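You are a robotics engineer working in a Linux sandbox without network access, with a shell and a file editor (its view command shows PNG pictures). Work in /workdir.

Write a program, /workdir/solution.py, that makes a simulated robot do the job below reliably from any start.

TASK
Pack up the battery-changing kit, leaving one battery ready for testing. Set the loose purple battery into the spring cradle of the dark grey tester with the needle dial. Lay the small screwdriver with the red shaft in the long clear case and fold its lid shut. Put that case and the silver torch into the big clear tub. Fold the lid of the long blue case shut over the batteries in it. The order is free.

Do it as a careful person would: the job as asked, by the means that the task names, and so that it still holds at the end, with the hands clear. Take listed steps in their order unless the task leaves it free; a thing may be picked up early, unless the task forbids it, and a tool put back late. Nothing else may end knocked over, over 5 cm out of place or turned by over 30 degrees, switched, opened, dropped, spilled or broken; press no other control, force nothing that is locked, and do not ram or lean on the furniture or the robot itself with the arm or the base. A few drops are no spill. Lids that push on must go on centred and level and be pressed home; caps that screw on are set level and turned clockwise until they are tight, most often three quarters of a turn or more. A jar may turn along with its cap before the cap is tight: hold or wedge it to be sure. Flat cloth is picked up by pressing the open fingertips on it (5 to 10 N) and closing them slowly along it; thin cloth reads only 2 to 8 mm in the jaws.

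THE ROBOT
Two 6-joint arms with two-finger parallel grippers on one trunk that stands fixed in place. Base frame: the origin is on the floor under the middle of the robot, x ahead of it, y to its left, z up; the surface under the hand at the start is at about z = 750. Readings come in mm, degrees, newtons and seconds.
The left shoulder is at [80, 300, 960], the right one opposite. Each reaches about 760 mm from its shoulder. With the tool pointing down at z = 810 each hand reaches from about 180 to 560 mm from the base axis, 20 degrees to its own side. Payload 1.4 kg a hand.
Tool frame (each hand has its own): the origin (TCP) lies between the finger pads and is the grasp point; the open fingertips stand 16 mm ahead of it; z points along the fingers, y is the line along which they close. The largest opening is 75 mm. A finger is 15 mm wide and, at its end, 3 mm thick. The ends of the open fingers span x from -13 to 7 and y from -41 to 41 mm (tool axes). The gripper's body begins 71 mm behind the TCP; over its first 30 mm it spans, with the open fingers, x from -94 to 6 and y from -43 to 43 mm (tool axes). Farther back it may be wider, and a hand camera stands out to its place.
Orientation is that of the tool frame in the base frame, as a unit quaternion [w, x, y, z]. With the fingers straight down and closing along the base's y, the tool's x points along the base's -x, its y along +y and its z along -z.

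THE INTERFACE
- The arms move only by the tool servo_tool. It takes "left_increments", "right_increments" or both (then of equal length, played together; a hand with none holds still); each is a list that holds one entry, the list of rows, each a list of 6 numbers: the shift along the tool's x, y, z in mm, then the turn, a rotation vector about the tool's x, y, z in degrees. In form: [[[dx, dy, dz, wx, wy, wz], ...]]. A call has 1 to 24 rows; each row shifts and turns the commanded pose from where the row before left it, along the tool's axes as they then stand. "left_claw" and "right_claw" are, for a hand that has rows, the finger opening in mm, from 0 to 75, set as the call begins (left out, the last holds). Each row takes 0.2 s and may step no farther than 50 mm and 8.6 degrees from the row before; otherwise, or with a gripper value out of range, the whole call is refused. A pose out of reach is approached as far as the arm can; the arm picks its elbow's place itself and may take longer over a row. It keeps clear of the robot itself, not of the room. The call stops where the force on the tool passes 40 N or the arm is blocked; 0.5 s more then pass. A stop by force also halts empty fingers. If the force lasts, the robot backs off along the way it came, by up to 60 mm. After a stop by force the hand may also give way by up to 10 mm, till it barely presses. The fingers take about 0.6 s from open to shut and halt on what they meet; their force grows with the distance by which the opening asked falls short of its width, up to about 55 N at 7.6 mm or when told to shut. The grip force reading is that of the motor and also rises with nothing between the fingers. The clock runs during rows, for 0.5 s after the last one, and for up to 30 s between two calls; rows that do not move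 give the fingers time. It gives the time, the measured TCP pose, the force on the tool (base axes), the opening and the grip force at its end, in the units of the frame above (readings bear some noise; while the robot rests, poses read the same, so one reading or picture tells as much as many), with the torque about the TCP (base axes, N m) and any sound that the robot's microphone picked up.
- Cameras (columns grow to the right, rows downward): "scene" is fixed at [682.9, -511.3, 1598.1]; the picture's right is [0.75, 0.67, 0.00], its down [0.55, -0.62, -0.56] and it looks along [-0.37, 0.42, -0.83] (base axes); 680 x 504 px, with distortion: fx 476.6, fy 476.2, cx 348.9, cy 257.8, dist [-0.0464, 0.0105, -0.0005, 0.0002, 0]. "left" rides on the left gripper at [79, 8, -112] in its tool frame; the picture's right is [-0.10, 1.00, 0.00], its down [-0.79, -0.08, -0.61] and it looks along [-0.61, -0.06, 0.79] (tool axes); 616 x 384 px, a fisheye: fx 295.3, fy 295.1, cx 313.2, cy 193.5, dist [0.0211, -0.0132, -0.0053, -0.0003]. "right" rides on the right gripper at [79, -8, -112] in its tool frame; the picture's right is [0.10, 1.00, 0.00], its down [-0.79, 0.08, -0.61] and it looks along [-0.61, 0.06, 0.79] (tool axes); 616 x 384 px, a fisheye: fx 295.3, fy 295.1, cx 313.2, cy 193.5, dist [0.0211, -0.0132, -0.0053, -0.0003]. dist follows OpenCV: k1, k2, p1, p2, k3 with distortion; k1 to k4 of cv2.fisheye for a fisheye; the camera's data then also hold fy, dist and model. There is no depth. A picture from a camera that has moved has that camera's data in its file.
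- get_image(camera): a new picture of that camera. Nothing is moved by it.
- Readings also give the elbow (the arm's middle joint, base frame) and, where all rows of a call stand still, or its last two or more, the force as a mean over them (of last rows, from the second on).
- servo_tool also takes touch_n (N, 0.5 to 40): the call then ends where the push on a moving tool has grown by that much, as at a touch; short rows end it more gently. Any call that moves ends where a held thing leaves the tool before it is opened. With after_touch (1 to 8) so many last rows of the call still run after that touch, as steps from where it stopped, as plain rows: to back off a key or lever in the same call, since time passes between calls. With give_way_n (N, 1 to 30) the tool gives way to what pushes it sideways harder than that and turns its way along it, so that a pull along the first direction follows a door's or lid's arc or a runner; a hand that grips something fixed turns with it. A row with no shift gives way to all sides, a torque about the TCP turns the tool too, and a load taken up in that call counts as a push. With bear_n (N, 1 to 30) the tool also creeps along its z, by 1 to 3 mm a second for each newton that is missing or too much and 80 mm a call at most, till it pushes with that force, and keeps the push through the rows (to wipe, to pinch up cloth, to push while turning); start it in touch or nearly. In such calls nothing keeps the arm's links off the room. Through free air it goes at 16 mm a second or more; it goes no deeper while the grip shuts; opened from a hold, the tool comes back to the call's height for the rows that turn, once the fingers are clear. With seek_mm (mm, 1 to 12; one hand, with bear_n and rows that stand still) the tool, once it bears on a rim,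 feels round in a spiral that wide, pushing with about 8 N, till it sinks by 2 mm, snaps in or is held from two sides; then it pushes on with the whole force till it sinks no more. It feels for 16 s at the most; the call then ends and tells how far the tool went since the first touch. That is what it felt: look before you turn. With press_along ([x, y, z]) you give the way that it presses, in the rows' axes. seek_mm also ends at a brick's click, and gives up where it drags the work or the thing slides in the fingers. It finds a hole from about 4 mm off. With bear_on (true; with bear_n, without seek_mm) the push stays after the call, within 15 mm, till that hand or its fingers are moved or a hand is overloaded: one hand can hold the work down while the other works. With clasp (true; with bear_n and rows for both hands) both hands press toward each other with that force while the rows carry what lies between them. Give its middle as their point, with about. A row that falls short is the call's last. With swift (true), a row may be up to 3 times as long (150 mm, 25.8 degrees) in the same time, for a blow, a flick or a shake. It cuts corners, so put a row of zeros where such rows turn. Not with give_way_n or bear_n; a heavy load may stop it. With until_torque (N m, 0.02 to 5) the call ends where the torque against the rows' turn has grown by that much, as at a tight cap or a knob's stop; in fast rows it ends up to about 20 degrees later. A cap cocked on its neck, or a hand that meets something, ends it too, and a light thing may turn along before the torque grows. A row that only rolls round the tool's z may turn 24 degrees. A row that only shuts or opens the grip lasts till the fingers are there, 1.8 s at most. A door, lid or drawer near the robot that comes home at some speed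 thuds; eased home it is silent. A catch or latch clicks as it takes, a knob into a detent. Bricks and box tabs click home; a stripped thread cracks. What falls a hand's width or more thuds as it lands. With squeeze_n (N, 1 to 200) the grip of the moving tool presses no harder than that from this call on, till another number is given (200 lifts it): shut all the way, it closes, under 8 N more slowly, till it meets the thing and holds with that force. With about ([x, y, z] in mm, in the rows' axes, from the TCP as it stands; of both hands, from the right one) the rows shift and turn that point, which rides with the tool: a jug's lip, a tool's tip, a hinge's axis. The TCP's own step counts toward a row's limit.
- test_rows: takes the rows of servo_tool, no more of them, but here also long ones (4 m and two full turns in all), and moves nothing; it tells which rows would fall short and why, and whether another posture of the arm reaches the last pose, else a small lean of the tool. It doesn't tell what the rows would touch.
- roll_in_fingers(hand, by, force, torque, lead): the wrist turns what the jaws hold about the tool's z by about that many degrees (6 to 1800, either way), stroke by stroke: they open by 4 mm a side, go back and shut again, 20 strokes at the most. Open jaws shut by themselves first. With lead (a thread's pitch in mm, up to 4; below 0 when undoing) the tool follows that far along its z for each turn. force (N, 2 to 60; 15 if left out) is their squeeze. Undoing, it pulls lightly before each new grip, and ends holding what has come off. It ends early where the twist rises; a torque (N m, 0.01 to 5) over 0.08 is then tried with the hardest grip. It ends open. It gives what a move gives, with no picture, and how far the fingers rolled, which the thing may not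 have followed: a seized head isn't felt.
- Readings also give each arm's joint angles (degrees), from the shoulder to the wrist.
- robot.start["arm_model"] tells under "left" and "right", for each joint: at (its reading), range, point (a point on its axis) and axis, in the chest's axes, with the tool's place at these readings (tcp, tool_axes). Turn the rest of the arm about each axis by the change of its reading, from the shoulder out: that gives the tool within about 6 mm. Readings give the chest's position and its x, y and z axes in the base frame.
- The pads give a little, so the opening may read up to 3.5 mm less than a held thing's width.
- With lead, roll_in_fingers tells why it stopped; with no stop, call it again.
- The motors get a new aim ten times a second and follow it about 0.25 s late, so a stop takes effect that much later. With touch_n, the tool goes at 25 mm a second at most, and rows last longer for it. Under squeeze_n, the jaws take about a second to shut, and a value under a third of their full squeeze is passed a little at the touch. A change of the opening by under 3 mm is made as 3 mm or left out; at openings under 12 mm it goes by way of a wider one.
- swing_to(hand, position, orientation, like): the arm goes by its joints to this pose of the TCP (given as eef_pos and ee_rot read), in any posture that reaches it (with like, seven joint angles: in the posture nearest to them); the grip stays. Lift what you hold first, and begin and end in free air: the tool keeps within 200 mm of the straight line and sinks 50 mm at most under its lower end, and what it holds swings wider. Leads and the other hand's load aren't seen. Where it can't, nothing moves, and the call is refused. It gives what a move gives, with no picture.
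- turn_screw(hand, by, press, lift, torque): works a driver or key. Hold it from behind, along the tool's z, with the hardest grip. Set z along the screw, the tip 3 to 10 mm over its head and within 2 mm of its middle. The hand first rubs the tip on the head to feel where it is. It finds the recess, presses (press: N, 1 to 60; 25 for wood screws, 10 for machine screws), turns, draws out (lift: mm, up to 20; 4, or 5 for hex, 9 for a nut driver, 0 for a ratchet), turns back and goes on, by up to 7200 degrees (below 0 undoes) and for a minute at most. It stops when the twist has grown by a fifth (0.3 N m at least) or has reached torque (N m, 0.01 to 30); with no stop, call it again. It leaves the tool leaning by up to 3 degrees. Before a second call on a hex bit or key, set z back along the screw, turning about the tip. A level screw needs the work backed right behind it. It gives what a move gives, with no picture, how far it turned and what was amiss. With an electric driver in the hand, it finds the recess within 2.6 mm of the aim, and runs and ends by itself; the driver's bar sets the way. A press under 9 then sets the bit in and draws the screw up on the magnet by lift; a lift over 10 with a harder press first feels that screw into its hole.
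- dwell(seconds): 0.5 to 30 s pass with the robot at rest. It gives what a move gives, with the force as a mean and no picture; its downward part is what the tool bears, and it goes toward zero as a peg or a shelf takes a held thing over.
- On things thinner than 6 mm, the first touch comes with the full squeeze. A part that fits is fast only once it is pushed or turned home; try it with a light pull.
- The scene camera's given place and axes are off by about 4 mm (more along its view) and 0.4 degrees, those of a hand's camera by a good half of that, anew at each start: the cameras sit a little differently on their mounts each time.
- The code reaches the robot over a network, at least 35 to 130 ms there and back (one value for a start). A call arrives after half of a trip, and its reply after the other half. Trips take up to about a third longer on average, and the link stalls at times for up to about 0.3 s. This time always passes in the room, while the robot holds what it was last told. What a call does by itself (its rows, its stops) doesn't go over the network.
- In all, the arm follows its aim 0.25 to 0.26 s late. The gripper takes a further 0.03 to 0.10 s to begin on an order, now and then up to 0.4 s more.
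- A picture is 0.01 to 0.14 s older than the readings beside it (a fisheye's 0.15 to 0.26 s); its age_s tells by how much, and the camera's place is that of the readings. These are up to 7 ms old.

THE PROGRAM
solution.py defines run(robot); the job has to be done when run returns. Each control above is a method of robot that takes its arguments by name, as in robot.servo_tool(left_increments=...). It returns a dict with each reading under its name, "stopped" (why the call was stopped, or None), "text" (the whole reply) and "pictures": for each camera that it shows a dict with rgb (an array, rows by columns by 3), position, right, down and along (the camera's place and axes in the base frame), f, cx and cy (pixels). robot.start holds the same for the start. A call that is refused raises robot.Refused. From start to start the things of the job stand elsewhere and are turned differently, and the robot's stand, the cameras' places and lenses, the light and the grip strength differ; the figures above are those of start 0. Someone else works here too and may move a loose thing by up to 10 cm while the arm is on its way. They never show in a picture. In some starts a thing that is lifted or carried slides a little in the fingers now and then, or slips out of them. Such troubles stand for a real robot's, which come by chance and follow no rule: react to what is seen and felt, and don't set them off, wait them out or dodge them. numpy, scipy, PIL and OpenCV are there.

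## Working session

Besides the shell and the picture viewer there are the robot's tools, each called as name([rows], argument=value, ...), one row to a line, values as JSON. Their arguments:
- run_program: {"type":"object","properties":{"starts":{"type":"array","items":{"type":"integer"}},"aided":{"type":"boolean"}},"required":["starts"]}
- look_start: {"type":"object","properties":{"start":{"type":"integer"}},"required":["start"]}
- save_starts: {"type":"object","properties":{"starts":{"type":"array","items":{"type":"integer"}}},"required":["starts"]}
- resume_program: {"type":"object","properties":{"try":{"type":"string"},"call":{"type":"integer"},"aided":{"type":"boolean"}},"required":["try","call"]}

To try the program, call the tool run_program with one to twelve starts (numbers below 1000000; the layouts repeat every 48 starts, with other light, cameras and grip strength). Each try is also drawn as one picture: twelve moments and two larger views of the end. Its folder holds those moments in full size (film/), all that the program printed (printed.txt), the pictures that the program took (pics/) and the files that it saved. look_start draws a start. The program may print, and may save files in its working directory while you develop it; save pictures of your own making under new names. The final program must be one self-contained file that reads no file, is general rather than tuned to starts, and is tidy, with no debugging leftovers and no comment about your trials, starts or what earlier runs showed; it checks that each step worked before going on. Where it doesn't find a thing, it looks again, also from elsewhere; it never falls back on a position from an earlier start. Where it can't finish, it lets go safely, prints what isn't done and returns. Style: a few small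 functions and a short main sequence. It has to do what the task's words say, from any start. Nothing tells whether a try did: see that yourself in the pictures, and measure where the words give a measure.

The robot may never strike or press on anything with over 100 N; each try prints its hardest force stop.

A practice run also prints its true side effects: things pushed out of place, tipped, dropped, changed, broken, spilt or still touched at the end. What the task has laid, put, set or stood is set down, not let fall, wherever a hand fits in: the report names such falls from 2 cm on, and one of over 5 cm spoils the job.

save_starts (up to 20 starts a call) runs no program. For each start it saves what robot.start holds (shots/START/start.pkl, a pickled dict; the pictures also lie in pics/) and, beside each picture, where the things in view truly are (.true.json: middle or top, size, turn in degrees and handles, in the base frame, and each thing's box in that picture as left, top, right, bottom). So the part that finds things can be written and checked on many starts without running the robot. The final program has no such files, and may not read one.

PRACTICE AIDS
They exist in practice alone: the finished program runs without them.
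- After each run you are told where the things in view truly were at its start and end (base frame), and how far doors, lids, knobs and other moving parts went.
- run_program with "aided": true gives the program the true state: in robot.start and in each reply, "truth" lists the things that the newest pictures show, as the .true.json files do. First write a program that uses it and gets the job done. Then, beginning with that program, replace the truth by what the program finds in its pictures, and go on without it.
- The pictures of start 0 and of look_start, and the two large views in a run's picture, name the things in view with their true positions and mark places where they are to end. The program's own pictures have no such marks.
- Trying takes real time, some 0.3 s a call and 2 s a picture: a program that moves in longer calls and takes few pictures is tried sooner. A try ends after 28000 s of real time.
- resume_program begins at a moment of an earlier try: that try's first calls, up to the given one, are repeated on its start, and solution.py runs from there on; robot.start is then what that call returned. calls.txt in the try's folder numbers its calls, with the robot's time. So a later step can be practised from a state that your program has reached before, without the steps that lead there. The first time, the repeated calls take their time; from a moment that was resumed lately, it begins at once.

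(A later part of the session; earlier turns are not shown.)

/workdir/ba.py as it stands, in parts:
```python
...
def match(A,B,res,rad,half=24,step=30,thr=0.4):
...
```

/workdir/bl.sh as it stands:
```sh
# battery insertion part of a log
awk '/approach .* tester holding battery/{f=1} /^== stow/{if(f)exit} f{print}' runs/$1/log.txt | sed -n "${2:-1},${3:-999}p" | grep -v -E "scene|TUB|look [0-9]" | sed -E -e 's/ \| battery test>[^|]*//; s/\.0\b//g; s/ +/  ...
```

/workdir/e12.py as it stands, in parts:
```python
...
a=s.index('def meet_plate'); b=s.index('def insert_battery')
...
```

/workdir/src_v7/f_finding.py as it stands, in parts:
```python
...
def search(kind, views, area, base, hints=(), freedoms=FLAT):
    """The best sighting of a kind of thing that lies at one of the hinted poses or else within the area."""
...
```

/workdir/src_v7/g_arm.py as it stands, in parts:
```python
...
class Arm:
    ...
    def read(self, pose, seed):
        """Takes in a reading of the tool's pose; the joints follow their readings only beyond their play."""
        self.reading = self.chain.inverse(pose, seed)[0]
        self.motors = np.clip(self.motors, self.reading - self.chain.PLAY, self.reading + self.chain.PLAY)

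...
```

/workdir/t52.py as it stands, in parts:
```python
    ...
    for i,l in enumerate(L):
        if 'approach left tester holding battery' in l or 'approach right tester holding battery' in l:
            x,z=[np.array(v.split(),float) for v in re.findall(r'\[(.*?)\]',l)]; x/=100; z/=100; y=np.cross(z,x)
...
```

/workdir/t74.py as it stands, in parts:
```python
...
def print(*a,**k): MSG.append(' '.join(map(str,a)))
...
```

run_program(starts=[96,97,99,102,103,105,106,107], aided=true)

```text
start 96: the program ran to its end; ended at 357 s after 258 calls; force stops 0; side effects: none; picture: runs/042_start96/film.png
truly, at the start (base frame, mm): doubtful battery middle [603.0, 101.0, 757.0], turned -147.0 degrees; tester cradle top [604.0, 23.0, 760.0], turned -90.0 degrees; small screwdriver middle [365.0, -2.0, 757.0], turned -176.0 degrees; clear case top [434.0, 161.0, 754.0], turned -77.0 degrees; clear case lid middle [476.0, 171.0, 804.0], turned to 95.0 degrees (shut 0.0, open 95.0); clear case middle [434.0, 161.0, 759.0], turned -77.0 degrees; clear plastic tub middle [480.0, -194.0, 808.0], turned -90.0 degrees; torch middle [277.0, -273.0, 772.0], turned -105.0 degrees; blue case lid middle [483.0, -464.0, 808.0], turned to 90.0 degrees (shut 0.0, open 95.0); new battery middle [420.0, -398.0, 761.0], turned -88.0 degrees; new battery middle [436.0, -400.0, 761.0], turned -91.0 degrees; new battery middle [453.0, -406.0, 761.0], turned 94.0 degrees; blue case middle [440.0, -464.0, 760.0], turned -90.0 degrees; notebook middle [630.0, -480.0, 756.0], turned -6.0 degrees; test button middle [628.0, 26.0, 773.0], slid to -0.0 (shut 0.0, open 3.0); plush bee middle [717.0, 467.0, 778.0]
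truly, at the end (base frame, mm): doubtful battery middle [607.0, 17.0, 767.0], turned -89.0 degrees; tester cradle top [605.0, 17.0, 760.0], turned -89.0 degrees; small screwdriver middle [476.0, -189.0, 765.0], turned -178.0 degrees; clear case top [480.0, -182.0, 758.0], turned 0.0 degrees; clear case lid middle [480.0, -183.0, 778.0], turned to -0.0 degrees (shut 0.0, open 95.0); clear case middle [480.0, -182.0, 763.0], turned 0.0 degrees; clear plastic tub middle [480.0, -194.0, 808.0], turned -90.0 degrees; torch middle [475.0, -259.0, 776.0], turned -1.0 degrees; blue case lid middle [439.0, -464.0, 775.0], turned to -0.0 degrees (shut 0.0, open 95.0); blue case middle [440.0, -464.0, 760.0], turned -90.0 degrees; new battery middle [420.0, -398.0, 761.0], turned -88.0 degrees; new battery middle [436.0, -400.0, 761.0], turned -91.0 degrees; new battery middle [453.0, -406.0, 761.0], turned 94.0 degrees; yellow duster middle [523.0, -742.0, 751.0], its own corners [[413.0, -649.0, 751.0], [428.0, -846.0, 752.0], [626.0, -831.0, 752.0], [611.0, -635.0, 752.0]], 100% lying open
truly, parts that move: clear case lid turns from 0 (shut) to 95 (open) degrees: 95 at the start, -0 to 95 on the way, -0 at the end; blue case lid turns from 0 (shut) to 95 (open) degrees: 90 at the start, -0 to 90 on the way, -0 at the end; test button slides from 0 (shut) to 3 (open) mm: -0 at the start, -0 to -0 on the way, -0 at the end; reverse button slides from 0 (shut) to 2 (open) mm: -0 at the start, -0 to -0 on the way, -0 at the end; forward button slides from 0 (shut) to 2 (open) mm: -0 at the start, -0 to -0 on the way, -0 at the end; tester cradle spring slides from 0 (shut) to 6 (open) mm: -0 at the start, -0 to 3.6 on the way, 3.5 at the end; tester needle turns from -50 (shut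) to 50 (open) degrees: -50 at the start, -50 to -50 on the way, -50 at the end

start 97: the program ran to its end; ended at 441 s after 311 calls; force stops 0; side effects: none; picture: runs/042_start97/film.png
truly, at the start (base frame, mm): doubtful battery middle [548.0, 366.0, 757.0], turned 98.0 degrees; tester cradle top [554.0, 212.0, 760.0], turned -90.0 degrees; small screwdriver middle [232.0, 246.0, 757.0], turned 94.0 degrees; clear case top [366.0, 250.0, 754.0], turned 58.0 degrees; clear case lid middle [330.0, 273.0, 804.0], turned to 95.0 degrees (shut 0.0, open 95.0); clear case middle [366.0, 250.0, 759.0], turned 58.0 degrees; clear plastic tub middle [430.0, -5.0, 808.0], turned -90.0 degrees; torch middle [250.0, -3.0, 772.0], turned 90.0 degrees; blue case lid middle [433.0, -275.0, 808.0], turned to 90.0 degrees (shut 0.0, open 95.0); blue case middle [390.0, -275.0, 760.0], turned -90.0 degrees; new battery middle [403.0, -217.0, 761.0], turned 94.0 degrees; new battery middle [386.0, -211.0, 761.0], turned -91.0 degrees; new battery middle [370.0, -209.0, 761.0], turned -88.0 degrees; notebook middle [580.0, -430.0, 756.0], turned -6.0 degrees; remote control middle [562.0, 640.0, 763.0], turned -86.0 degrees; yellow duster middle [473.0, -692.0, 751.0], its own corners [[363.0, -599.0, 751.0], [378.0, -796.0, 752.0], [576.0, -781.0, 752.0], [561.0, -585.0, 752.0]], 100% lying open
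truly, at the end (base frame, mm): doubtful battery middle [574.0, 206.0, 767.0], turned -88.0 degrees; tester cradle top [572.0, 206.0, 760.0], turned -88.0 degrees; small screwdriver middle [418.0, 3.0, 765.0], turned 0.0 degrees; clear case top [430.0, -20.0, 760.0], turned 1.0 degrees; clear case lid middle [430.0, -20.0, 780.0], turned to -0.0 degrees (shut 0.0, open 95.0); clear case middle [430.0, -20.0, 765.0], turned 1.0 degrees; clear plastic tub middle [430.0, -5.0, 808.0], turned -90.0 degrees; torch middle [415.0, 46.0, 776.0], turned -179.0 degrees; blue case lid middle [389.0, -275.0, 775.0], turned to -0.0 degrees (shut 0.0, open 95.0); yellow duster middle [473.0, -692.0, 751.0], its own corners [[363.0, -599.0, 751.0], [378.0, -796.0, 752.0], [576.0, -781.0, 752.0], [561.0, -585.0, 752.0]], 100% lying open; blue case middle [390.0, -275.0, 760.0], turned -90.0 degrees; remote control middle [562.0, 640.0, 763.0], turned -86.0 degrees; new battery middle [370.0, -209.0, 761.0], turned -88.0 degrees; reverse button middle [596.0, 634.0, 777.0], slid to -0.0 (shut 0.0, open 2.0); forward button middle [595.0, 651.0, 777.0], slid to -0.0 (shut 0.0, open 2.0)
truly, parts that move: clear case lid turns from 0 (shut) to 95 (open) degrees: 95 at the start, -0 to 95 on the way, -0 at the end; blue case lid turns from 0 (shut) to 95 (open) degrees: 90 at the start, -0 to 90 on the way, -0 at the end; tester cradle spring slides from 0 (shut) to 6 (open) mm: -0 at the start, -0 to 3.5 on the way, 2.8 at the end; test button slides from 0 (shut) to 3 (open) mm: -0 at the start, -0 to -0 on the way, -0 at the end; tester needle turns from -50 (shut) to 50 (open) degrees: -50 at the start, -50 to -50 on the way, -50 at the end; pink case lid turns from 0 (shut) to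 95 (open) degrees: -0 at the start, -0 to -0 on the way, -0 at the end; reverse button slides from 0 (shut) to 2 (open) mm: -0 at the start, -0 to -0 on the way, -0 at the end; forward button slides from 0 (shut) to 2 (open) mm: -0 at the start, -0 to -0 on the way, -0 at the end
load_battery: the battery does not sit in the cradle

start 99: the program ran to its end; ended at 376 s after 262 calls; force stops 0; side effects: none; picture: runs/042_start99/film.png
truly, at the start (base frame, mm): doubtful battery middle [478.0, 113.0, 757.0], turned 160.0 degrees; tester cradle top [604.0, 80.0, 760.0], turned -90.0 degrees; small screwdriver middle [264.0, 170.0, 757.0], turned 74.0 degrees; clear case top [389.0, 206.0, 754.0], turned -84.0 degrees; clear case lid middle [432.0, 211.0, 804.0], turned to 95.0 degrees (shut 0.0, open 95.0); clear case middle [389.0, 206.0, 759.0], turned -84.0 degrees; clear plastic tub middle [507.0, -127.0, 808.0], turned 88.0 degrees; torch middle [292.0, -289.0, 772.0], turned -96.0 degrees; blue case lid middle [483.0, -407.0, 808.0], turned to 90.0 degrees (shut 0.0, open 95.0); new battery middle [420.0, -341.0, 761.0], turned -88.0 degrees; new battery middle [436.0, -343.0, 761.0], turned -91.0 degrees; new battery middle [453.0, -349.0, 761.0], turned 94.0 degrees; blue case middle [440.0, -407.0, 760.0], turned -90.0 degrees; test button middle [628.0, 83.0, 773.0], slid to -0.0 (shut 0.0, open 3.0); battery tester middle [640.0, 83.0, 764.0], turned -90.0 degrees; remote control middle [612.0, 540.0, 763.0], turned -86.0 degrees
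truly, at the end (base frame, mm): doubtful battery middle [607.0, 72.0, 767.0], turned -90.0 degrees; tester cradle top [606.0, 72.0, 760.0], turned -89.0 degrees; small screwdriver middle [506.0, -135.0, 765.0], turned -2.0 degrees; clear case top [507.0, -113.0, 759.0], turned 178.0 degrees; clear case lid middle [507.0, -113.0, 780.0], turned to -0.0 degrees (shut 0.0, open 95.0); clear case middle [507.0, -113.0, 765.0], turned 178.0 degrees; clear plastic tub middle [507.0, -127.0, 808.0], turned 89.0 degrees; torch middle [505.0, -193.0, 776.0], turned -2.0 degrees; blue case lid middle [439.0, -407.0, 775.0], turned to -0.0 degrees (shut 0.0, open 95.0); blue case middle [440.0, -407.0, 760.0], turned -90.0 degrees; new battery middle [420.0, -341.0, 761.0], turned -88.0 degrees; new battery middle [436.0, -343.0, 761.0], turned -91.0 degrees; new battery middle [453.0, -349.0, 761.0], turned 94.0 degrees; yellow duster middle [523.0, -792.0, 751.0], its own corners [[413.0, -699.0, 751.0], [428.0, -896.0, 752.0], [626.0, -881.0, 752.0], [611.0, -685.0, 752.0]], 100% lying open
truly, parts that move: clear case lid turns from 0 (shut) to 95 (open) degrees: 95 at the start, -0 to 95.1 on the way, -0 at the end; blue case lid turns from 0 (shut) to 95 (open) degrees: 90 at the start, -0 to 90 on the way, -0 at the end; test button slides from 0 (shut) to 3 (open) mm: -0 at the start, -0 to -0 on the way, -0 at the end; reverse button slides from 0 (shut) to 2 (open) mm: -0 at the start, -0 to -0 on the way, -0 at the end; forward button slides from 0 (shut) to 2 (open) mm: -0 at the start, -0 to -0 on the way, -0 at the end; tester cradle spring slides from 0 (shut) to 6 (open) mm: -0 at the start, -0 to 3.5 on the way, 2.8 at the end; tester needle turns from -50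 (shut) to 50 (open) degrees: -50 at the start, -50 to -50 on the way, -50 at the end; pink case lid turns from 0 (shut) to 95 (open) degrees: -0 at the start, -0 to -0 on the way, -0 at the end

start 102: the program ran to its end; ended at 373 s after 267 calls; force stops 0; side effects: none; picture: runs/042_start102/film.png
truly, at the start (base frame, mm): doubtful battery middle [592.0, 212.0, 757.0], turned 136.0 degrees; tester cradle top [604.0, 50.0, 760.0], turned -90.0 degrees; small screwdriver middle [266.0, 118.0, 757.0], turned -106.0 degrees; clear case top [380.0, 154.0, 754.0], turned -90.0 degrees; clear case lid middle [423.0, 154.0, 804.0], turned to 95.0 degrees (shut 0.0, open 95.0); clear case middle [380.0, 154.0, 759.0], turned -90.0 degrees; clear plastic tub middle [535.0, -150.0, 808.0], turned -1.0 degrees; torch middle [290.0, -203.0, 772.0], turned -83.0 degrees; blue case lid middle [483.0, -437.0, 808.0], turned to 90.0 degrees (shut 0.0, open 95.0); new battery middle [420.0, -371.0, 761.0], turned -88.0 degrees; new battery middle [436.0, -373.0, 761.0], turned -91.0 degrees; new battery middle [453.0, -379.0, 761.0], turned 94.0 degrees; blue case middle [440.0, -437.0, 760.0], turned -90.0 degrees; notebook middle [630.0, -480.0, 756.0], turned -6.0 degrees; tester cradle spring middle [604.0, 75.0, 767.0], slid to -0.0 (shut 0.0, open 6.0); test button middle [628.0, 53.0, 773.0], slid to -0.0 (shut 0.0, open 3.0)
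truly, at the end (base frame, mm): doubtful battery middle [606.0, 41.0, 767.0], turned -88.0 degrees; tester cradle top [607.0, 41.0, 760.0], turned -86.0 degrees; small screwdriver middle [530.0, -153.0, 765.0], turned 88.0 degrees; clear case top [525.0, -150.0, 758.0], turned 88.0 degrees; clear case lid middle [525.0, -150.0, 778.0], turned to -0.0 degrees (shut 0.0, open 95.0); clear case middle [525.0, -150.0, 763.0], turned 88.0 degrees; clear plastic tub middle [535.0, -150.0, 808.0], turned -1.0 degrees; torch middle [600.0, -151.0, 776.0], turned -93.0 degrees; blue case lid middle [439.0, -437.0, 775.0], turned to -0.0 degrees (shut 0.0, open 95.0); blue case middle [440.0, -437.0, 760.0], turned -90.0 degrees; new battery middle [420.0, -371.0, 761.0], turned -88.0 degrees; new battery middle [436.0, -373.0, 761.0], turned -91.0 degrees; new battery middle [453.0, -379.0, 761.0], turned 94.0 degrees; yellow duster middle [523.0, -742.0, 751.0], its own corners [[413.0, -649.0, 751.0], [428.0, -846.0, 752.0], [626.0, -831.0, 752.0], [611.0, -635.0, 752.0]], 100% lying open
truly, parts that move: clear case lid turns from 0 (shut) to 95 (open) degrees: 95 at the start, -0 to 95 on the way, -0 at the end; blue case lid turns from 0 (shut) to 95 (open) degrees: 90 at the start, -0 to 90 on the way, -0 at the end; tester cradle spring slides from 0 (shut) to 6 (open) mm: -0 at the start, -0 to 3.5 on the way, 2.8 at the end; test button slides from 0 (shut) to 3 (open) mm: -0 at the start, -0 to -0 on the way, -0 at the end; reverse button slides from 0 (shut) to 2 (open) mm: -0 at the start, -0 to -0 on the way, -0 at the end; forward button slides from 0 (shut) to 2 (open) mm: -0 at the start, -0 to -0 on the way, -0 at the end; tester needle turns from -50 (shut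) to 50 (open) degrees: -50 at the start, -50 to -50 on the way, -50 at the end; pink case lid turns from 0 (shut) to 95 (open) degrees: -0 at the start, -0 to -0 on the way, -0 at the end

start 103: the program ran to its end; ended at 327 s after 232 calls; force stops 0; side effects: none; picture: runs/042_start103/film.png
truly, at the start (base frame, mm): doubtful battery middle [629.0, 302.0, 757.0], turned 158.0 degrees; tester cradle top [604.0, 184.0, 760.0], turned -90.0 degrees; small screwdriver middle [294.0, 148.0, 757.0], turned 82.0 degrees; clear case top [456.0, 273.0, 754.0], turned 178.0 degrees; clear case lid middle [455.0, 230.0, 804.0], turned to 95.0 degrees (shut 0.0, open 95.0); clear case middle [456.0, 273.0, 759.0], turned 178.0 degrees; clear plastic tub middle [514.0, -20.0, 808.0], turned -177.0 degrees; torch middle [280.0, -140.0, 772.0], turned 113.0 degrees; blue case lid middle [483.0, -303.0, 808.0], turned to 90.0 degrees (shut 0.0, open 95.0); blue case middle [440.0, -303.0, 760.0], turned -90.0 degrees; new battery middle [420.0, -237.0, 761.0], turned -88.0 degrees; new battery middle [436.0, -239.0, 761.0], turned -91.0 degrees; new battery middle [453.0, -245.0, 761.0], turned 94.0 degrees; tester cradle spring middle [604.0, 209.0, 767.0], slid to -0.0 (shut 0.0, open 6.0); test button middle [628.0, 187.0, 773.0], slid to -0.0 (shut 0.0, open 3.0); battery tester middle [640.0, 187.0, 764.0], turned -90.0 degrees
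truly, at the end (base frame, mm): doubtful battery middle [608.0, 182.0, 767.0], turned -90.0 degrees; tester cradle top [606.0, 182.0, 760.0], turned -90.0 degrees; small screwdriver middle [505.0, 4.0, 765.0], turned 93.0 degrees; clear case top [529.0, -19.0, 760.0], turned 92.0 degrees; clear case lid middle [529.0, -19.0, 780.0], turned to -0.0 degrees (shut 0.0, open 95.0); clear case middle [529.0, -19.0, 765.0], turned 92.0 degrees; clear plastic tub middle [514.0, -20.0, 808.0], turned -177.0 degrees; torch middle [460.0, -29.0, 776.0], turned 92.0 degrees; blue case lid middle [439.0, -303.0, 775.0], turned to -0.0 degrees (shut 0.0, open 95.0); blue case middle [440.0, -303.0, 760.0], turned -90.0 degrees; yellow duster middle [523.0, -792.0, 751.0], its own corners [[413.0, -699.0, 751.0], [428.0, -896.0, 752.0], [626.0, -881.0, 752.0], [611.0, -685.0, 752.0]], 100% lying open; new battery middle [420.0, -237.0, 761.0], turned -88.0 degrees
truly, parts that move: clear case lid turns from 0 (shut) to 95 (open) degrees: 95 at the start, -0 to 95 on the way, -0 at the end; blue case lid turns from 0 (shut) to 95 (open) degrees: 90 at the start, -0 to 90 on the way, -0 at the end; tester cradle spring slides from 0 (shut) to 6 (open) mm: -0 at the start, -0 to 3.6 on the way, 2.8 at the end; test button slides from 0 (shut) to 3 (open) mm: -0 at the start, -0 to -0 on the way, -0 at the end; reverse button slides from 0 (shut) to 2 (open) mm: -0 at the start, -0 to -0 on the way, -0 at the end; forward button slides from 0 (shut) to 2 (open) mm: -0 at the start, -0 to -0 on the way, -0 at the end; tester needle turns from -50 (shut) to 50 (open) degrees: -50 at the start, -50 to -50 on the way, -50 at the end; pink case lid turns from 0 (shut) to 95 (open) degrees: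 -0 at the start, -0 to -0 on the way, -0 at the end

start 105: the program ran to its end; ended at 287 s after 206 calls; force stops 0; side effects: none; picture: runs/042_start105/film.png
truly, at the start (base frame, mm): doubtful battery middle [515.0, 384.0, 757.0], turned 61.0 degrees; tester cradle top [554.0, 292.0, 760.0], turned -90.0 degrees; small screwdriver middle [240.0, 350.0, 757.0], turned 68.0 degrees; clear case top [368.0, 351.0, 754.0], turned 79.0 degrees; clear case lid middle [326.0, 360.0, 804.0], turned to 95.0 degrees (shut 0.0, open 95.0); clear case middle [368.0, 351.0, 759.0], turned 79.0 degrees; clear plastic tub middle [516.0, 71.0, 808.0], turned 176.0 degrees; torch middle [212.0, 110.0, 772.0], turned -89.0 degrees; blue case lid middle [433.0, -195.0, 808.0], turned to 90.0 degrees (shut 0.0, open 95.0); blue case middle [390.0, -195.0, 760.0], turned -90.0 degrees; new battery middle [403.0, -137.0, 761.0], turned 94.0 degrees; new battery middle [386.0, -131.0, 761.0], turned -91.0 degrees; new battery middle [370.0, -129.0, 761.0], turned -88.0 degrees; notebook middle [580.0, -430.0, 756.0], turned -6.0 degrees; remote control middle [562.0, 640.0, 763.0], turned -86.0 degrees; yellow duster middle [473.0, -692.0, 751.0], its own corners [[363.0, -599.0, 751.0], [378.0, -796.0, 752.0], [576.0, -781.0, 752.0], [561.0, -585.0, 752.0]], 100% lying open
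truly, at the end (base frame, mm): doubtful battery middle [565.0, 287.0, 767.0], turned -90.0 degrees; tester cradle top [564.0, 287.0, 760.0], turned -90.0 degrees; small screwdriver middle [548.0, 68.0, 765.0], turned 86.0 degrees; clear case top [528.0, 70.0, 758.0], turned 86.0 degrees; clear case lid middle [529.0, 70.0, 778.0], turned to -0.0 degrees (shut 0.0, open 95.0); clear case middle [528.0, 70.0, 763.0], turned 86.0 degrees; clear plastic tub middle [516.0, 71.0, 808.0], turned 176.0 degrees; torch middle [461.0, 72.0, 776.0], turned 85.0 degrees; blue case lid middle [389.0, -195.0, 775.0], turned to -0.0 degrees (shut 0.0, open 95.0); yellow duster middle [473.0, -692.0, 751.0], its own corners [[363.0, -599.0, 751.0], [378.0, -796.0, 752.0], [576.0, -781.0, 752.0], [561.0, -585.0, 752.0]], 100% lying open
truly, parts that move: clear case lid turns from 0 (shut) to 95 (open) degrees: 95 at the start, -0 to 95 on the way, -0 at the end; blue case lid turns from 0 (shut) to 95 (open) degrees: 90 at the start, -0 to 90 on the way, -0 at the end; tester cradle spring slides from 0 (shut) to 6 (open) mm: -0 at the start, -0 to 3.6 on the way, 2.8 at the end; test button slides from 0 (shut) to 3 (open) mm: -0 at the start, -0 to -0 on the way, -0 at the end; tester needle turns from -50 (shut) to 50 (open) degrees: -50 at the start, -50 to -50 on the way, -50 at the end; pink case lid turns from 0 (shut) to 95 (open) degrees: -0 at the start, -0 to -0 on the way, -0 at the end

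start 106: the program ran to its end; ended at 498 s after 353 calls; force stops 0; side effects: none; picture: runs/042_start106/film.png
truly, at the start (base frame, mm): doubtful battery middle [621.0, 303.0, 757.0], turned -149.0 degrees; tester cradle top [654.0, 96.0, 760.0], turned -90.0 degrees; small screwdriver middle [429.0, 110.0, 757.0], turned -83.0 degrees; clear case top [433.0, 238.0, 754.0], turned -177.0 degrees; clear case lid middle [435.0, 195.0, 804.0], turned to 95.0 degrees (shut 0.0, open 95.0); clear case middle [433.0, 238.0, 759.0], turned -177.0 degrees; clear plastic tub middle [530.0, -121.0, 808.0], turned -90.0 degrees; torch middle [330.0, -148.0, 772.0], turned -109.0 degrees; blue case lid middle [533.0, -391.0, 808.0], turned to 90.0 degrees (shut 0.0, open 95.0); new battery middle [470.0, -325.0, 761.0], turned -88.0 degrees; new battery middle [486.0, -327.0, 761.0], turned -91.0 degrees; new battery middle [503.0, -333.0, 761.0], turned 94.0 degrees; blue case middle [490.0, -391.0, 760.0], turned -90.0 degrees; notebook middle [680.0, -480.0, 756.0], turned -6.0 degrees; test button middle [678.0, 99.0, 773.0], slid to -0.0 (shut 0.0, open 3.0); battery tester middle [690.0, 99.0, 764.0], turned -90.0 degrees
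truly, at the end (base frame, mm): doubtful battery middle [673.0, 93.0, 767.0], turned -90.0 degrees; tester cradle top [672.0, 93.0, 760.0], turned -90.0 degrees; small screwdriver middle [522.0, -125.0, 769.0], turned -89.0 degrees; clear case top [546.0, -122.0, 765.0], turned 91.0 degrees; clear case lid middle [545.0, -122.0, 785.0], turned to -0.0 degrees (shut 0.0, open 95.0); clear case middle [546.0, -122.0, 770.0], turned 91.0 degrees; clear plastic tub middle [530.0, -122.0, 808.0], turned -90.0 degrees; torch middle [460.0, -123.0, 775.0], turned 86.0 degrees; blue case lid middle [489.0, -391.0, 775.0], turned to -0.0 degrees (shut 0.0, open 95.0); blue case middle [490.0, -391.0, 760.0], turned -90.0 degrees; new battery middle [470.0, -325.0, 761.0], turned -88.0 degrees; new battery middle [486.0, -327.0, 761.0], turned -91.0 degrees
truly, parts that move: clear case lid turns from 0 (shut) to 95 (open) degrees: 95 at the start, -0 to 95.1 on the way, -0 at the end; blue case lid turns from 0 (shut) to 95 (open) degrees: 90 at the start, -0 to 90 on the way, -0 at the end; test button slides from 0 (shut) to 3 (open) mm: -0 at the start, -0 to -0 on the way, -0 at the end; reverse button slides from 0 (shut) to 2 (open) mm: -0 at the start, -0 to -0 on the way, -0 at the end; forward button slides from 0 (shut) to 2 (open) mm: -0 at the start, -0 to -0 on the way, -0 at the end; tester cradle spring slides from 0 (shut) to 6 (open) mm: -0 at the start, -0 to 3.6 on the way, 2.8 at the end; tester needle turns from -50 (shut) to 50 (open) degrees: -50 at the start, -50 to -50 on the way, -50 at the end; pink case lid turns from 0 (shut) to 95 (open) degrees: -0 at the start, -0 to -0 on the way, -0 at the end
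load_battery: the battery does not sit in the cradle
stow_torch: the torch is not where it was

start 107: the program ran to its end; ended at 608 s after 447 calls; force stops 0; side effects: none; picture: runs/042_start107/film.png
truly, at the start (base frame, mm): doubtful battery middle [652.0, 185.0, 757.0], turned 5.0 degrees; tester cradle top [604.0, 13.0, 760.0], turned -90.0 degrees; small screwdriver middle [305.0, -6.0, 757.0], turned 89.0 degrees; clear case top [479.0, 126.0, 754.0], turned -103.0 degrees; clear case lid middle [521.0, 116.0, 804.0], turned to 95.0 degrees (shut 0.0, open 95.0); clear case middle [479.0, 126.0, 759.0], turned -103.0 degrees; clear plastic tub middle [562.0, -192.0, 808.0], turned 173.0 degrees; torch middle [284.0, -299.0, 772.0], turned 103.0 degrees; blue case lid middle [483.0, -474.0, 808.0], turned to 90.0 degrees (shut 0.0, open 95.0); new battery middle [420.0, -408.0, 761.0], turned -88.0 degrees; new battery middle [436.0, -410.0, 761.0], turned -91.0 degrees; new battery middle [453.0, -416.0, 761.0], turned 94.0 degrees; blue case middle [440.0, -474.0, 760.0], turned -90.0 degrees; remote control middle [612.0, 540.0, 763.0], turned -86.0 degrees; notebook middle [630.0, -530.0, 756.0], turned -6.0 degrees; plush bee middle [717.0, 417.0, 778.0]
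truly, at the end (base frame, mm): doubtful battery middle [641.0, -5.0, 767.0], turned -94.0 degrees; tester cradle top [640.0, -4.0, 760.0], turned -93.0 degrees; small screwdriver middle [564.0, -189.0, 765.0], turned 82.0 degrees; clear case top [571.0, -193.0, 758.0], turned -97.0 degrees; clear case lid middle [570.0, -193.0, 778.0], turned to -0.0 degrees (shut 0.0, open 95.0); clear case middle [571.0, -193.0, 763.0], turned -97.0 degrees; clear plastic tub middle [562.0, -192.0, 808.0], turned 173.0 degrees; torch middle [500.0, -177.0, 776.0], turned -99.0 degrees; blue case lid middle [439.0, -474.0, 775.0], turned to -0.0 degrees (shut 0.0, open 95.0); blue case middle [440.0, -474.0, 760.0], turned -90.0 degrees; new battery middle [420.0, -408.0, 761.0], turned -88.0 degrees; new battery middle [436.0, -410.0, 761.0], turned -91.0 degrees; new battery middle [453.0, -416.0, 761.0], turned 94.0 degrees; yellow duster middle [523.0, -792.0, 751.0], its own corners [[413.0, -699.0, 751.0], [428.0, -896.0, 752.0], [626.0, -881.0, 752.0], [611.0, -685.0, 752.0]], 100% lying open
truly, parts that move: clear case lid turns from 0 (shut) to 95 (open) degrees: 95 at the start, -0 to 95 on the way, -0 at the end; blue case lid turns from 0 (shut) to 95 (open) degrees: 90 at the start, -0 to 90 on the way, -0 at the end; reverse button slides from 0 (shut) to 2 (open) mm: -0 at the start, -0 to -0 on the way, -0 at the end; test button slides from 0 (shut) to 3 (open) mm: -0 at the start, -0 to -0 on the way, -0 at the end; forward button slides from 0 (shut) to 2 (open) mm: -0 at the start, -0 to -0 on the way, -0 at the end; tester cradle spring slides from 0 (shut) to 6 (open) mm: -0 at the start, -0 to 3.6 on the way, 2.8 at the end; tester needle turns from -50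 (shut) to 50 (open) degrees: -50 at the start, -50 to -50 on the way, -50 at the end; pink case lid turns from 0 (shut) to 95 (open) degrees: -0 at the start, -0 to -0 on the way, -0 at the end
load_battery: the battery does not sit in the cradle
load_battery: the battery does not sit in the cradle
```

```bash
cd /workdir; for r in 042_start97 042_start106 042_start107; do echo "#### $r"; W=150 bash bl.sh $r | grep -E "approach left tester|OFF|PLATE|LET GO|FREE|!!|pressed|spr>|T>" | sed -E 's/ \| inhand.*//; s/\| inhand.*//; s/approach left tester holding//' | head -60; done
```

```text
#### 042_start97
  battery cost 2.6 goal (542.6 229.2 791) x [26 96.5 2.1] z [61.9 -15 -77.1]
 PLATE grip (-6.9 -4.7 21.7) was (-6.9 -4.7 21.7) TRUE [1 -1 8] yaw -1 span 34
 #112 (543.7 220.6 782.1) F [0 -0.7 6.7] gap 12.9 26.1 B>556,206,773,-90/25 | T>557,206,-87 | spr>3.3
 #113 (546.6 221.1 785) F [0.9 0.1 0.3] gap 12.9 26 B>558,206,775,-90/25 | spr>1.5
 #114 (545.5 220.7 783.8) F [0.6 -0.5 0.3] gap 18.9 0.1 B>558,207,773,-88/32 | spr>-0
 LET GO TRUE [-1 0 6] yaw 0 span 32
 FREE True
 OFF [0.1 1 9.9] [-0.3 -1.8 4.3] TRUE [-1 0 6] yaw 0 span 32 drift [4 -6.1 0 ]
  None cost 2.9 goal (547.9 206.9 786.9) x [3.8 -99.9 -0 ] z [32.5 1.2 -94.6]
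 #139 (552.9 217.1 793) F [-1.4 -1 10.1] gap 8.4 1.5 B>564,209,773,-91/28 | T>561,207,-88 | spr>0.5
 pressed [0.9 0 -8 ] [5.8 2.4 6.1 1.4 -1.6 -0.5]
 #140 (554.5 215.6 794.7) F [-2.2 0.1 0.3] gap 8.4 1.4 spr>0
 OFF [0.5 4.8 10.8] [-0.3 0.7 3.2] TRUE [-1.9 3.1 6 ] yaw -3 span 28 drift [6.9 -4.3 0 ]
  None cost 2.9 goal (550.8 208.8 786.9) x [3.1 -100 -0 ] z [32.5 1 -94.6]
 #159 (558.7 221.7 792.8) F [-1.9 -0.4 9.6] gap 9.8 1.2 B>570,211,772,-96/30 | T>567,209,-87 | spr>0.5
 pressed [0.9 0 -8 ] [6.6 3.1 5.9 1.1 -1.7 -0.3]
 #160 (561.2 220.6 794.6) F [-3.3 -0.4 0 ] gap 9.8 0.1 B>570,211,772,-98/31 | spr>-0
 OFF [-1 8.6 11 ] [-2.9 -0.9 1 ] TRUE [-1.8 3.1 5 ] yaw -11 span 31 drift [12.3 -2.2 0 ]
!! load_battery: the battery does not sit in the cradle
 #176 (566.2 232.5 787.7) F [-4.9 1.2 0.2] gap 24.8 0.3 B>574,210,772,-100/31 | T>571,208,-88
 pressed [-0 -0 -2] [-1.5 -0.7 -0.2 -0.2 0.3 0.4]
 #180 (565.2 231 785.3) F [0.4 -0.9 4.3] gap 12.9 25.8 B>572,212,773,-98/29 | T>568,212,-91
 #182 (561.1 231.9 796) F [1 0.8 -3.5] gap 12.9 25.7 B>566,213,783,-98/28 | T>566,213,-90
 FREE True
  battery cost 3.5 goal (555 226.1 789.6) x [20.3 97.9 2.2] z [62.7 -11.3 -77.1]
 #223 (556.4 223.2 789.9) F [-0.7 0.7 2.5] gap 12.9 27.3 B>566,210,777,-90/30 | T>566,211,-89
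 PLATE grip (-6.7 -4.7 20) was (-6.7 -4.7 20) TRUE [1 -0 10] yaw -1 span 30
 #225 (555.1 218.5 778.7) F [-0.3 -0.7 6.5] gap 12.9 28 B>566,204,770,-90/20 | T>567,204,-88 | spr>3.5
 LET GO TRUE [-0 -1 3] yaw -3 span 20
 FREE True
 OFF [-0.1 1.9 4.6] [-0.2 -1.7 4.5] TRUE [0 0 3] yaw -3 span 18 drift [12.1 -8.2 0 ]
  None cost 2.9 goal (556 204.9 786.9) x [3.1 -100 -0 ] z [32.5 1 -94.6]
 #249 (560.7 209.5 784.4) F [-2.6 0.1 5.8] gap 9.4 0.9 B>573,207,767,-88/20 | T>572,206,-88 | spr>3
 pressed [0.9 0 -8 ] [4.5 4.5 -2.5 1.8 -1.4 -0.1]
 OFF [-0 2 0.8] [-0 1.7 1.5] TRUE [0.1 2 0 ] yaw 0 span 20 drift [18.1 -5.6 0 ]
#### 042_start106
  battery cost 2.5 goal (653.7 108 791.1) x [26.9 96.3 2.2] z [61.8 -15.5 -77.1]
 PLATE grip (-6.7 -4.7 22) was (-6.7 -4.7 22) TRUE [1 -1 7] yaw -2 span 33
 #136 (651.9 97.2 778.3) F [3 -1.2 4.3] gap 13 25.8 B>654,88,769,-91/23 | T>654,88,-88 | spr>3.5
 LET GO TRUE [0 1 2] yaw -5 span 24
 #141 (645.4 102.3 793.3) F [4.4 -1.7 -2 ] gap 18.9 0.1 B>652,89,769,-94/22 | T>651,89,-89
 FREE True
 OFF [0.1 3.3 3.8] [-0.2 -2.3 3.7] TRUE [0 1 2] yaw -5 span 22 drift [-3 -6.8 0 ]
  None cost 4.2 goal (649.5 89.4 785.4) x [-7.9 -98.2 17 ] z [44.7 -18.7 -87.5]
 #160 (651.8 93.4 782.7) F [-3.6 0.2 7.7] gap 8.4 0.7 B>657,90,767,-92/20 | T>657,90,-90 | spr>3.2
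 pressed [1.2 0 -7.9] [2.1 5.5 -2.7 2.6 -0.8 0.3]
 #162 (633.4 95.5 904.7) F [-10 1 -3.4] gap 8.1 0.1 spr>2.9
 OFF [0 1.6 0.6] [-0.2 -1.8 4.1] TRUE [0 0 0] yaw -2 span 20 drift [3.5 -6.7 0 ]
  None cost 4.3 goal (656.1 89.6 785.4) x [-8.7 -98.2 17 ] z [44.6 -19.1 -87.5]
 #181 (657.9 91.1 782.8) F [1 0.2 8 ] gap 10.1 0.7 B>662,92,767,-92/20 | T>661,92,-90
 pressed [1.2 0 -7.9] [1.8 7.4 -2.6 2.4 -1.2 0.3]
 #182 (661 89.1 784.6) F [2 -0.6 0.8] gap 9.9 0.7 B>664,92,767,-91/20 | T>663,92,-90
 OFF [0 2.3 0.2] [-0.3 -1.2 4.3] TRUE [0 1 0] yaw -1 span 20 drift [9.1 -4.9 0 ]
  None cost 5.9 goal (661.7 91.4 785.4) x [-9.5 -98.1 17 ] z [44.4 -19.4 -87.5]
 #203 (664.6 91.2 782.6) F [-1.6 0.2 8.4] gap 10.3 0.8 B>669,94,767,-91/20 | T>668,94,-90
 pressed [1.2 -0 -7.9] [2.7 6.5 -2.8 2.8 -0.9 0.4]
 OFF [-0 2.5 -0.4] [-0.4 -0.9 4.6] TRUE [0 1 0] yaw -1 span 20 drift [15.1 -2.8 0 ]
  None cost 5.6 goal (665.2 93.6 783.9) x [12.3 98 -15.6] z [56 -19.8 -80.4]
 #223 (664.5 84.6 781.7) F [-4.8 1.1 8 ] gap 9.9 1.3 B>672,93,767,-91/20 | T>670,93,-90
 pressed [1.6 -0 -7.8] [-1.4 -1.8 -2.2 -1.1 0.6 0.1]
 #224 (667.7 84.2 784.3) F [-1.8 2.1 -0.3] gap 9.5 0 T>672,93,-90
!! load_battery: the battery does not sit in the cradle
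 OFF [-0 2.5 -1.1] [-0.2 0.9 2.2] TRUE [0 1 0] yaw 0 span 20 drift [18.3 -3.9 0 ]
#### 042_start107
  battery cost 4.9 goal (599.4 31.1 790.3) x [35.5 92.9 -10.7] z [56.9 -30.5 -76.4]
 #113 (596.8 20.9 786.2) F [3.8 -2.7 -2.2] gap 13 28.6 B>601,10,774,-92/35 | T>602,11,-90
 PLATE grip (-5.8 -4.7 21.4) was (-7.3 -4.7 22.3) TRUE [1 -1 7] yaw -2 span 35
 #115 (597.6 17 780.6) F [2.2 -1.4 2.9] gap 13 29.3 B>603,4,774,-90/25 | T>605,5,-89 | spr>2.1
 #116 (599.6 16.7 783.2) F [6.3 -2.8 -1.9] gap 13 28.8 spr>1.1
 #117 (600.7 16.1 784.2) F [0.6 -0.1 0 ] gap 18.9 0 B>606,4,773,-90/31 | spr>-0
 LET GO TRUE [0 1 6] yaw -1 span 31
 FREE True
 OFF [0 2.7 9 ] [-0.4 -0.2 2.7] TRUE [0 1 6] yaw 0 span 31 drift [0.5 -10.4 0 ]
  None cost 4.2 goal (599.8 5.1 786.5) x [-5.1 -98.2 18 ] z [32.2 -18.7 -92.8]
 #141 (606.1 19 792) F [-9.3 2.8 10.7] gap 8.7 0.7 B>610,5,772,-100/25 | T>607,5,-89
 pressed [0.9 0 -8 ] [5 4.7 5.5 1.9 -1.7 0.1]
 #142 (608.8 16 796.1) F [6 -2.9 -0.7] gap 8.4 0 B>612,4,772,-101/26 | T>609,4,-89
 OFF [0.3 8.1 11.7] [-1.8 -2.2 1.6] TRUE [0.1 3 5 ] yaw -12 span 26 drift [4.9 -10.7 0 ]
!! load_battery: the battery does not sit in the cradle
 #158 (613.9 24.9 791.2) F [-6.8 4 1.7] gap 24.8 0 B>614,2,772,-100/26 | T>611,2,-89
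 #160 (615.6 22.8 790) F [-11.2 5.4 3.9] gap 24.8 0.1 B>617,0,772,-100/26 | T>614,0,-88
 pressed [-0 -0 -2] [1.3 0.2 3.3 -0.5 -0.4 0.5]
 #166 (610.6 26.8 797.3) F [0.4 -1.1 -2.1] gap 13 25.8 B>610,2,780,-96/30 | T>611,1,-91
 FREE True
  battery cost 4.3 goal (603.4 19.3 790.8) x [43.8 86.5 -24.4] z [50.2 -46 -73.2]
 #206 (605.1 9.4 787.5) F [-4.5 2.9 1.1] gap 13 28.1 B>610,-2,774,-93/31 | T>611,-1,-90
 PLATE grip (-1.9 -4.7 23.5) was (-1.9 -4.7 23.5) TRUE [1 -1 7] yaw -3 span 31
 #208 (608.4 9.9 780.7) F [2.7 -2.4 2.9] gap 13 27.9 B>615,-4,772,-87/26 | T>614,-4,-89 | spr>2
 #210 (610.3 8.9 783.5) F [-0.5 0.2 -0.7] gap 18.9 0.1 spr>-0
 LET GO TRUE [0.1 2 6 ] yaw 0 span 28
 FREE True
 OFF [0.3 2.2 10.1] [-0.4 1 2.4] TRUE [0 1 6] yaw 1 span 28 drift [9.7 -18.6 0 ]
  None cost 8 goal (606.3 -3.3 785.4) x [-6.3 -98.3 17 ] z [45 -18 -87.5]
 #234 (615.8 10.1 791) F [-1.4 0.1 7.3] gap 9 1.1 B>626,0,773,-94/30 | T>623,-1,-90
 pressed [1.2 0 -7.9] [8.3 3.9 5.6 1.6 -2.6 0.2]
 OFF [0.8 4.5 13.4] [-0.8 1.4 1.3] TRUE [0 3 6] yaw -4 span 30 drift [18.5 -15.5 0 ]
!! load_battery: the battery does not sit in the cradle
 pressed [-0 -0 -2] [-0.8 2 -3.3 1 -0.1 -0.1]
 #262 (620.6 11.5 780) F [0.7 -0.4 2.8] gap 13.3 26.5 B>621,0,773,-94/33 | T>621,0,-94
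 FREE True
  battery cost 5.1 goal (618.1 15.8 789.9) x [44.2 86.4 -24.1] z [50.1 -46 -73.3]
 #308 (615.3 10.1 788.4) F [-5.4 2 1.6] gap 13 27.5 B>619,-2,777,-96/32 | T>619,-1,-94
 PLATE grip (-1.7 -4.7 21.1) was (-3.7 -4.7 22.9) TRUE [1 0.1 10 ] yaw -2 span 32
 #310 (615.3 10.6 777.1) F [1.7 -0.9 4.9] gap 13 28.1 B>620,-4,770,-94/23 | T>621,-4,-93 | spr>3.6
 #312 (619 8.7 781.8) F [0.4 -0.4 0 ] gap 18.9 0.1 B>623,-5,770,-95/24 | T>624,-5,-92
 LET GO TRUE [0 -1 3] yaw -3 span 24
 #315 (611 18.5 791.8) F [3.8 -2.4 -3.1] gap 18.9 0 B>620,-4,770,-95/24 | T>621,-4,-92
 FREE True
 OFF [-0 1.5 5 ] [-0.2 -2.5 2.8] TRUE [0 -1 3] yaw -3 span 24 drift [17.2 -18.5 0 ]
  None cost 4.2 goal (614.1 -2.5 785.4) x [-12.7 -97.7 17 ] z [43.7 -20.9 -87.5]
 #337 (615.9 8 781.3) F [-5.1 1.9 8.6] gap 8.4 1.5 B>627,-4,767,-94/20 | T>628,-4,-93 | spr>3
 pressed [1.2 -0 -7.9] [3 8.4 -4.1 2.9 -1.1 0.1]
 OFF [-0.1 1 -1.2] [-0.4 -2.3 3.7] TRUE [0.1 -1 0 ] yaw -1 span 19 drift [24.5 -19.9 0 ]
  None cost 4.2 goal (621.4 -3.8 785.4) x [-14.1 -97.5 17 ] z [43.4 -21.5 -87.5]
 #354 (619.2 0.1 771.4) F [-5.8 1 6.9] gap 9.6 0.8 B>639,-4,767,-94/20 | T>639,-4,-94
 pressed [1.2 -0.1 -7.9] [-1.1 12.2 -14 4.2 -0 0.7]
 OFF [-0 1 0.4] [-0.1 -0.1 1.9] TRUE [0.9 1.1 0 ] yaw -1 span 20 drift [36.2 -20 0 ]
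```

```bash
cd /workdir && cat > t75.py <<'EOF'
import glob,re,sys,numpy as np
rows=[]
for f in sorted(glob.glob(sys.argv[1] if len(sys.argv)>1 else 'runs/0[2-9]*/log.txt')):
    L=open(f).read().splitlines()
    for i,l in enumerate(L):
        if 'PLATE grip' in l:
            g=np.array(re.search(r'grip \(([^)]*)\)',l).group(1).split(),float)
            j=i+1
            while j<len(L) and 'LET GO' not in L[j] and '!!' not in L[j]: j+=1
            if j>=len(L) or '!!' in L[j]: continue
            moves=[x for x in L[i+1:j] if re.match(r'\s+#\d',x)]
            zs=[float(re.search(r'\(([^)]*)\)',x).group(1).split()[2]) for x in moves]
            k=int(np.argmin(zs)); m=moves[k]
            t=np.radians(7); nom=767+(25-g[0])*np.sin(t)+(g[2]-7)*np.cos(t)
            F=re.search(r'F \[([^]]*)\]',m).group(1).split()
            spr=re.findall(r'sprin\w*>(-?[\d.]+)',' '.join(moves))
            off=next((x for x in L[j:] if 'OFF' in x),'')
            tr=re.search(r'TRUE \[([^]]*)\] yaw (\S+)',L[j])
            o=re.findall(r'\[([^]]*)\]',off)
            npress=0
            for x in L[j:]:
                if x.startswith(('==','!!')): break
                npress+='pressed' in x
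            rows.append((zs[k]-nom,'%s gx %.0f below %.1f Fz %s spr %s true %s  seen z %s presses %d %s'%(f[5:-8],g[0],zs[k]-nom,F[2],spr,tr and ' '.join(tr.group(1).split())+' y'+tr.group(2),[a.split()[2] for a in o[:2]],npress,'RETRY' if x.startswith('!!') else '')))
for r in sorted(rows): print(r[1].replace("'",""))
EOF
python3 t75.py 'runs/0[34][0-9]*/log.txt' | grep -v "^03[0-2]"
```

```text
042_start102 gx -10 below -11.8 Fz 1.9 spr [3.5] true -0.1 -1. 2. y-4  seen z [3., 3.8] presses 1 
041_start52 gx -11 below -10.8 Fz 3.8 spr [3.5] true 0. 1. 2. y-3  seen z [1.3, 2.] presses 1 
042_start99 gx -11 below -10.8 Fz 2.6 spr [3.5] true 0. 0. 2. y-3  seen z [1.8, 3.1] presses 1 
033_start37 gx -12 below -10.7 Fz 2.2 spr [3.5] true 0. 0. 2. y-3  seen z [2.7, 3.8] presses 1 
040_start45 gx -5 below -10.0 Fz 5.5 spr [3.6] true 0. 0. 3. y-1  seen z [5.2, 3.] presses 1 
039_start43 gx -12 below -9.6 Fz 3. spr [3.5] true 0. 0. 2. y-3  seen z [3.6, 1.6] presses 1 
041_start91 gx -13 below -9.3 Fz 2.8 spr [3.5] true -0. -1. 3. y-2  seen z [5.4, 2.4] presses 1 
041_start56 gx -13 below -9.1 Fz 3.3 spr [3.5] true -0.1 -1. 2. y-4  seen z [5.2, 1.6] presses 1 
033_start36 gx -6 below -9.1 Fz 4.4 spr [3.6] true -0. -1. 3. y-2  seen z [4.9, 1.7] presses 1 
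042_start103 gx -7 below -8.9 Fz 6. spr [3.6] true 0. 0. 3. y-2  seen z [6.3, 1.8] presses 1 
039_start40 gx -6 below -8.3 Fz 4.5 spr [3.6, 3.3] true -0. -1. 3. y-3  seen z [5.8, 4.1] presses 1 
040_start50 gx -7 below -8.2 Fz 3.3 spr [3.6] true 0. 0. 2. y-5  seen z [3.9, 3.] presses 1 
040_start46 gx -5 below -8.1 Fz 5. spr [3.6] true 0.1 1. 2. y-3  seen z [4.5, 1.4] presses 1 
033_start34 gx -8 below -8.0 Fz 5.2 spr [3.5] true -0. 0. 3. y-4  seen z [3.9, 3.9] presses 1 
039_start34 gx -7 below -7.7 Fz 5.6 spr [3.6, 3.3] true 0. 0. 3. y-4  seen z [3.8, 4.] presses 1 
039_start38 gx -9 below -7.6 Fz 2.4 spr [3.5] true 0. 1. 2. y-4  seen z [2.7, 5.9] presses 3 
041_start90 gx -2 below -7.6 Fz 3.4 spr [3.6] true 0. 1. 2. y-2  seen z [3.1, 1.9] presses 1 
033_start35 gx -8 below -7.6 Fz 2.9 spr [3.5] true -1. 1. 2. y-3  seen z [3.3, 3.6] presses 1 
042_start106 gx -7 below -7.5 Fz 4.3 spr [3.5] true 0. 1. 2. y-5  seen z [3.8, 3.7] presses 4 RETRY
039_start44 gx -5 below -7.4 Fz 5.9 spr [3.7] true 0. 0. 3. y-1  seen z [6.4, 2.9] presses 1 
042_start96 gx -7 below -7.4 Fz 3.1 spr [3.6] true -0. 0. 4. y-4  seen z [3.2, 1.8] presses 1 
040_start82 gx -8 below -7.3 Fz 5.6 spr [3.5] true -0. -1. 3. y-4  seen z [5.1, 3.8] presses 1 
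039_start41 gx -5 below -7.2 Fz 3.8 spr [3.5] true 0. -0. 3. y-3  seen z [4.4, 3.3] presses 1 
042_start107 gx -2 below -7.1 Fz 4.9 spr [3.6] true 0. -1. 3. y-3  seen z [5., 2.8] presses 2 
040_start47 gx -6 below -6.8 Fz 2.2 spr [3.6] true -0. 0. 3. y-7  seen z [3., 3.7] presses 1 
041_start68 gx -7 below -6.4 Fz 3.1 spr [3.6] true 0. 0. 3. y-4  seen z [4.5, 3.9] presses 1 
042_start107 gx -2 below -6.0 Fz 2.9 spr [2, -0] true 0.1 2. 6. y0  seen z [10.1, 2.4] presses 1 RETRY
042_start105 gx -9 below -5.8 Fz 7.2 spr [3.6] true -0. -1. 4. y-3  seen z [4.9, 3.5] presses 1 
042_start97 gx -7 below -5.1 Fz 6.5 spr [3.5] true -0. -1. 3. y-3  seen z [4.6, 4.5] presses 1 
042_start107 gx -6 below -4.4 Fz 2.9 spr [2.1, 1.1, -0] true 0. 1. 6. y-1  seen z [9., 2.7] presses 1 RETRY
033_start39 gx -2 below -4.4 Fz 6.1 spr [1.7, 0.1] true -0.1 -1. 6. y5  seen z [9.8, 2.1] presses 1 
042_start97 gx -7 below -3.4 Fz 6.7 spr [3.3, 1.5, -0] true -1. 0. 6. y0  seen z [9.9, 4.3] presses 2 RETRY
041_start53 gx -4 below -3.2 Fz 7.1 spr [2, 1.7, -0] true 1.1 0.9 6. y1  seen z [12., 3.] presses 1 
041_start56 gx -7 below -3.0 Fz 3.9 spr [2.5, -0] true 0. 1. 6. y1  seen z [10.2, 3.1] presses 1 RETRY
```

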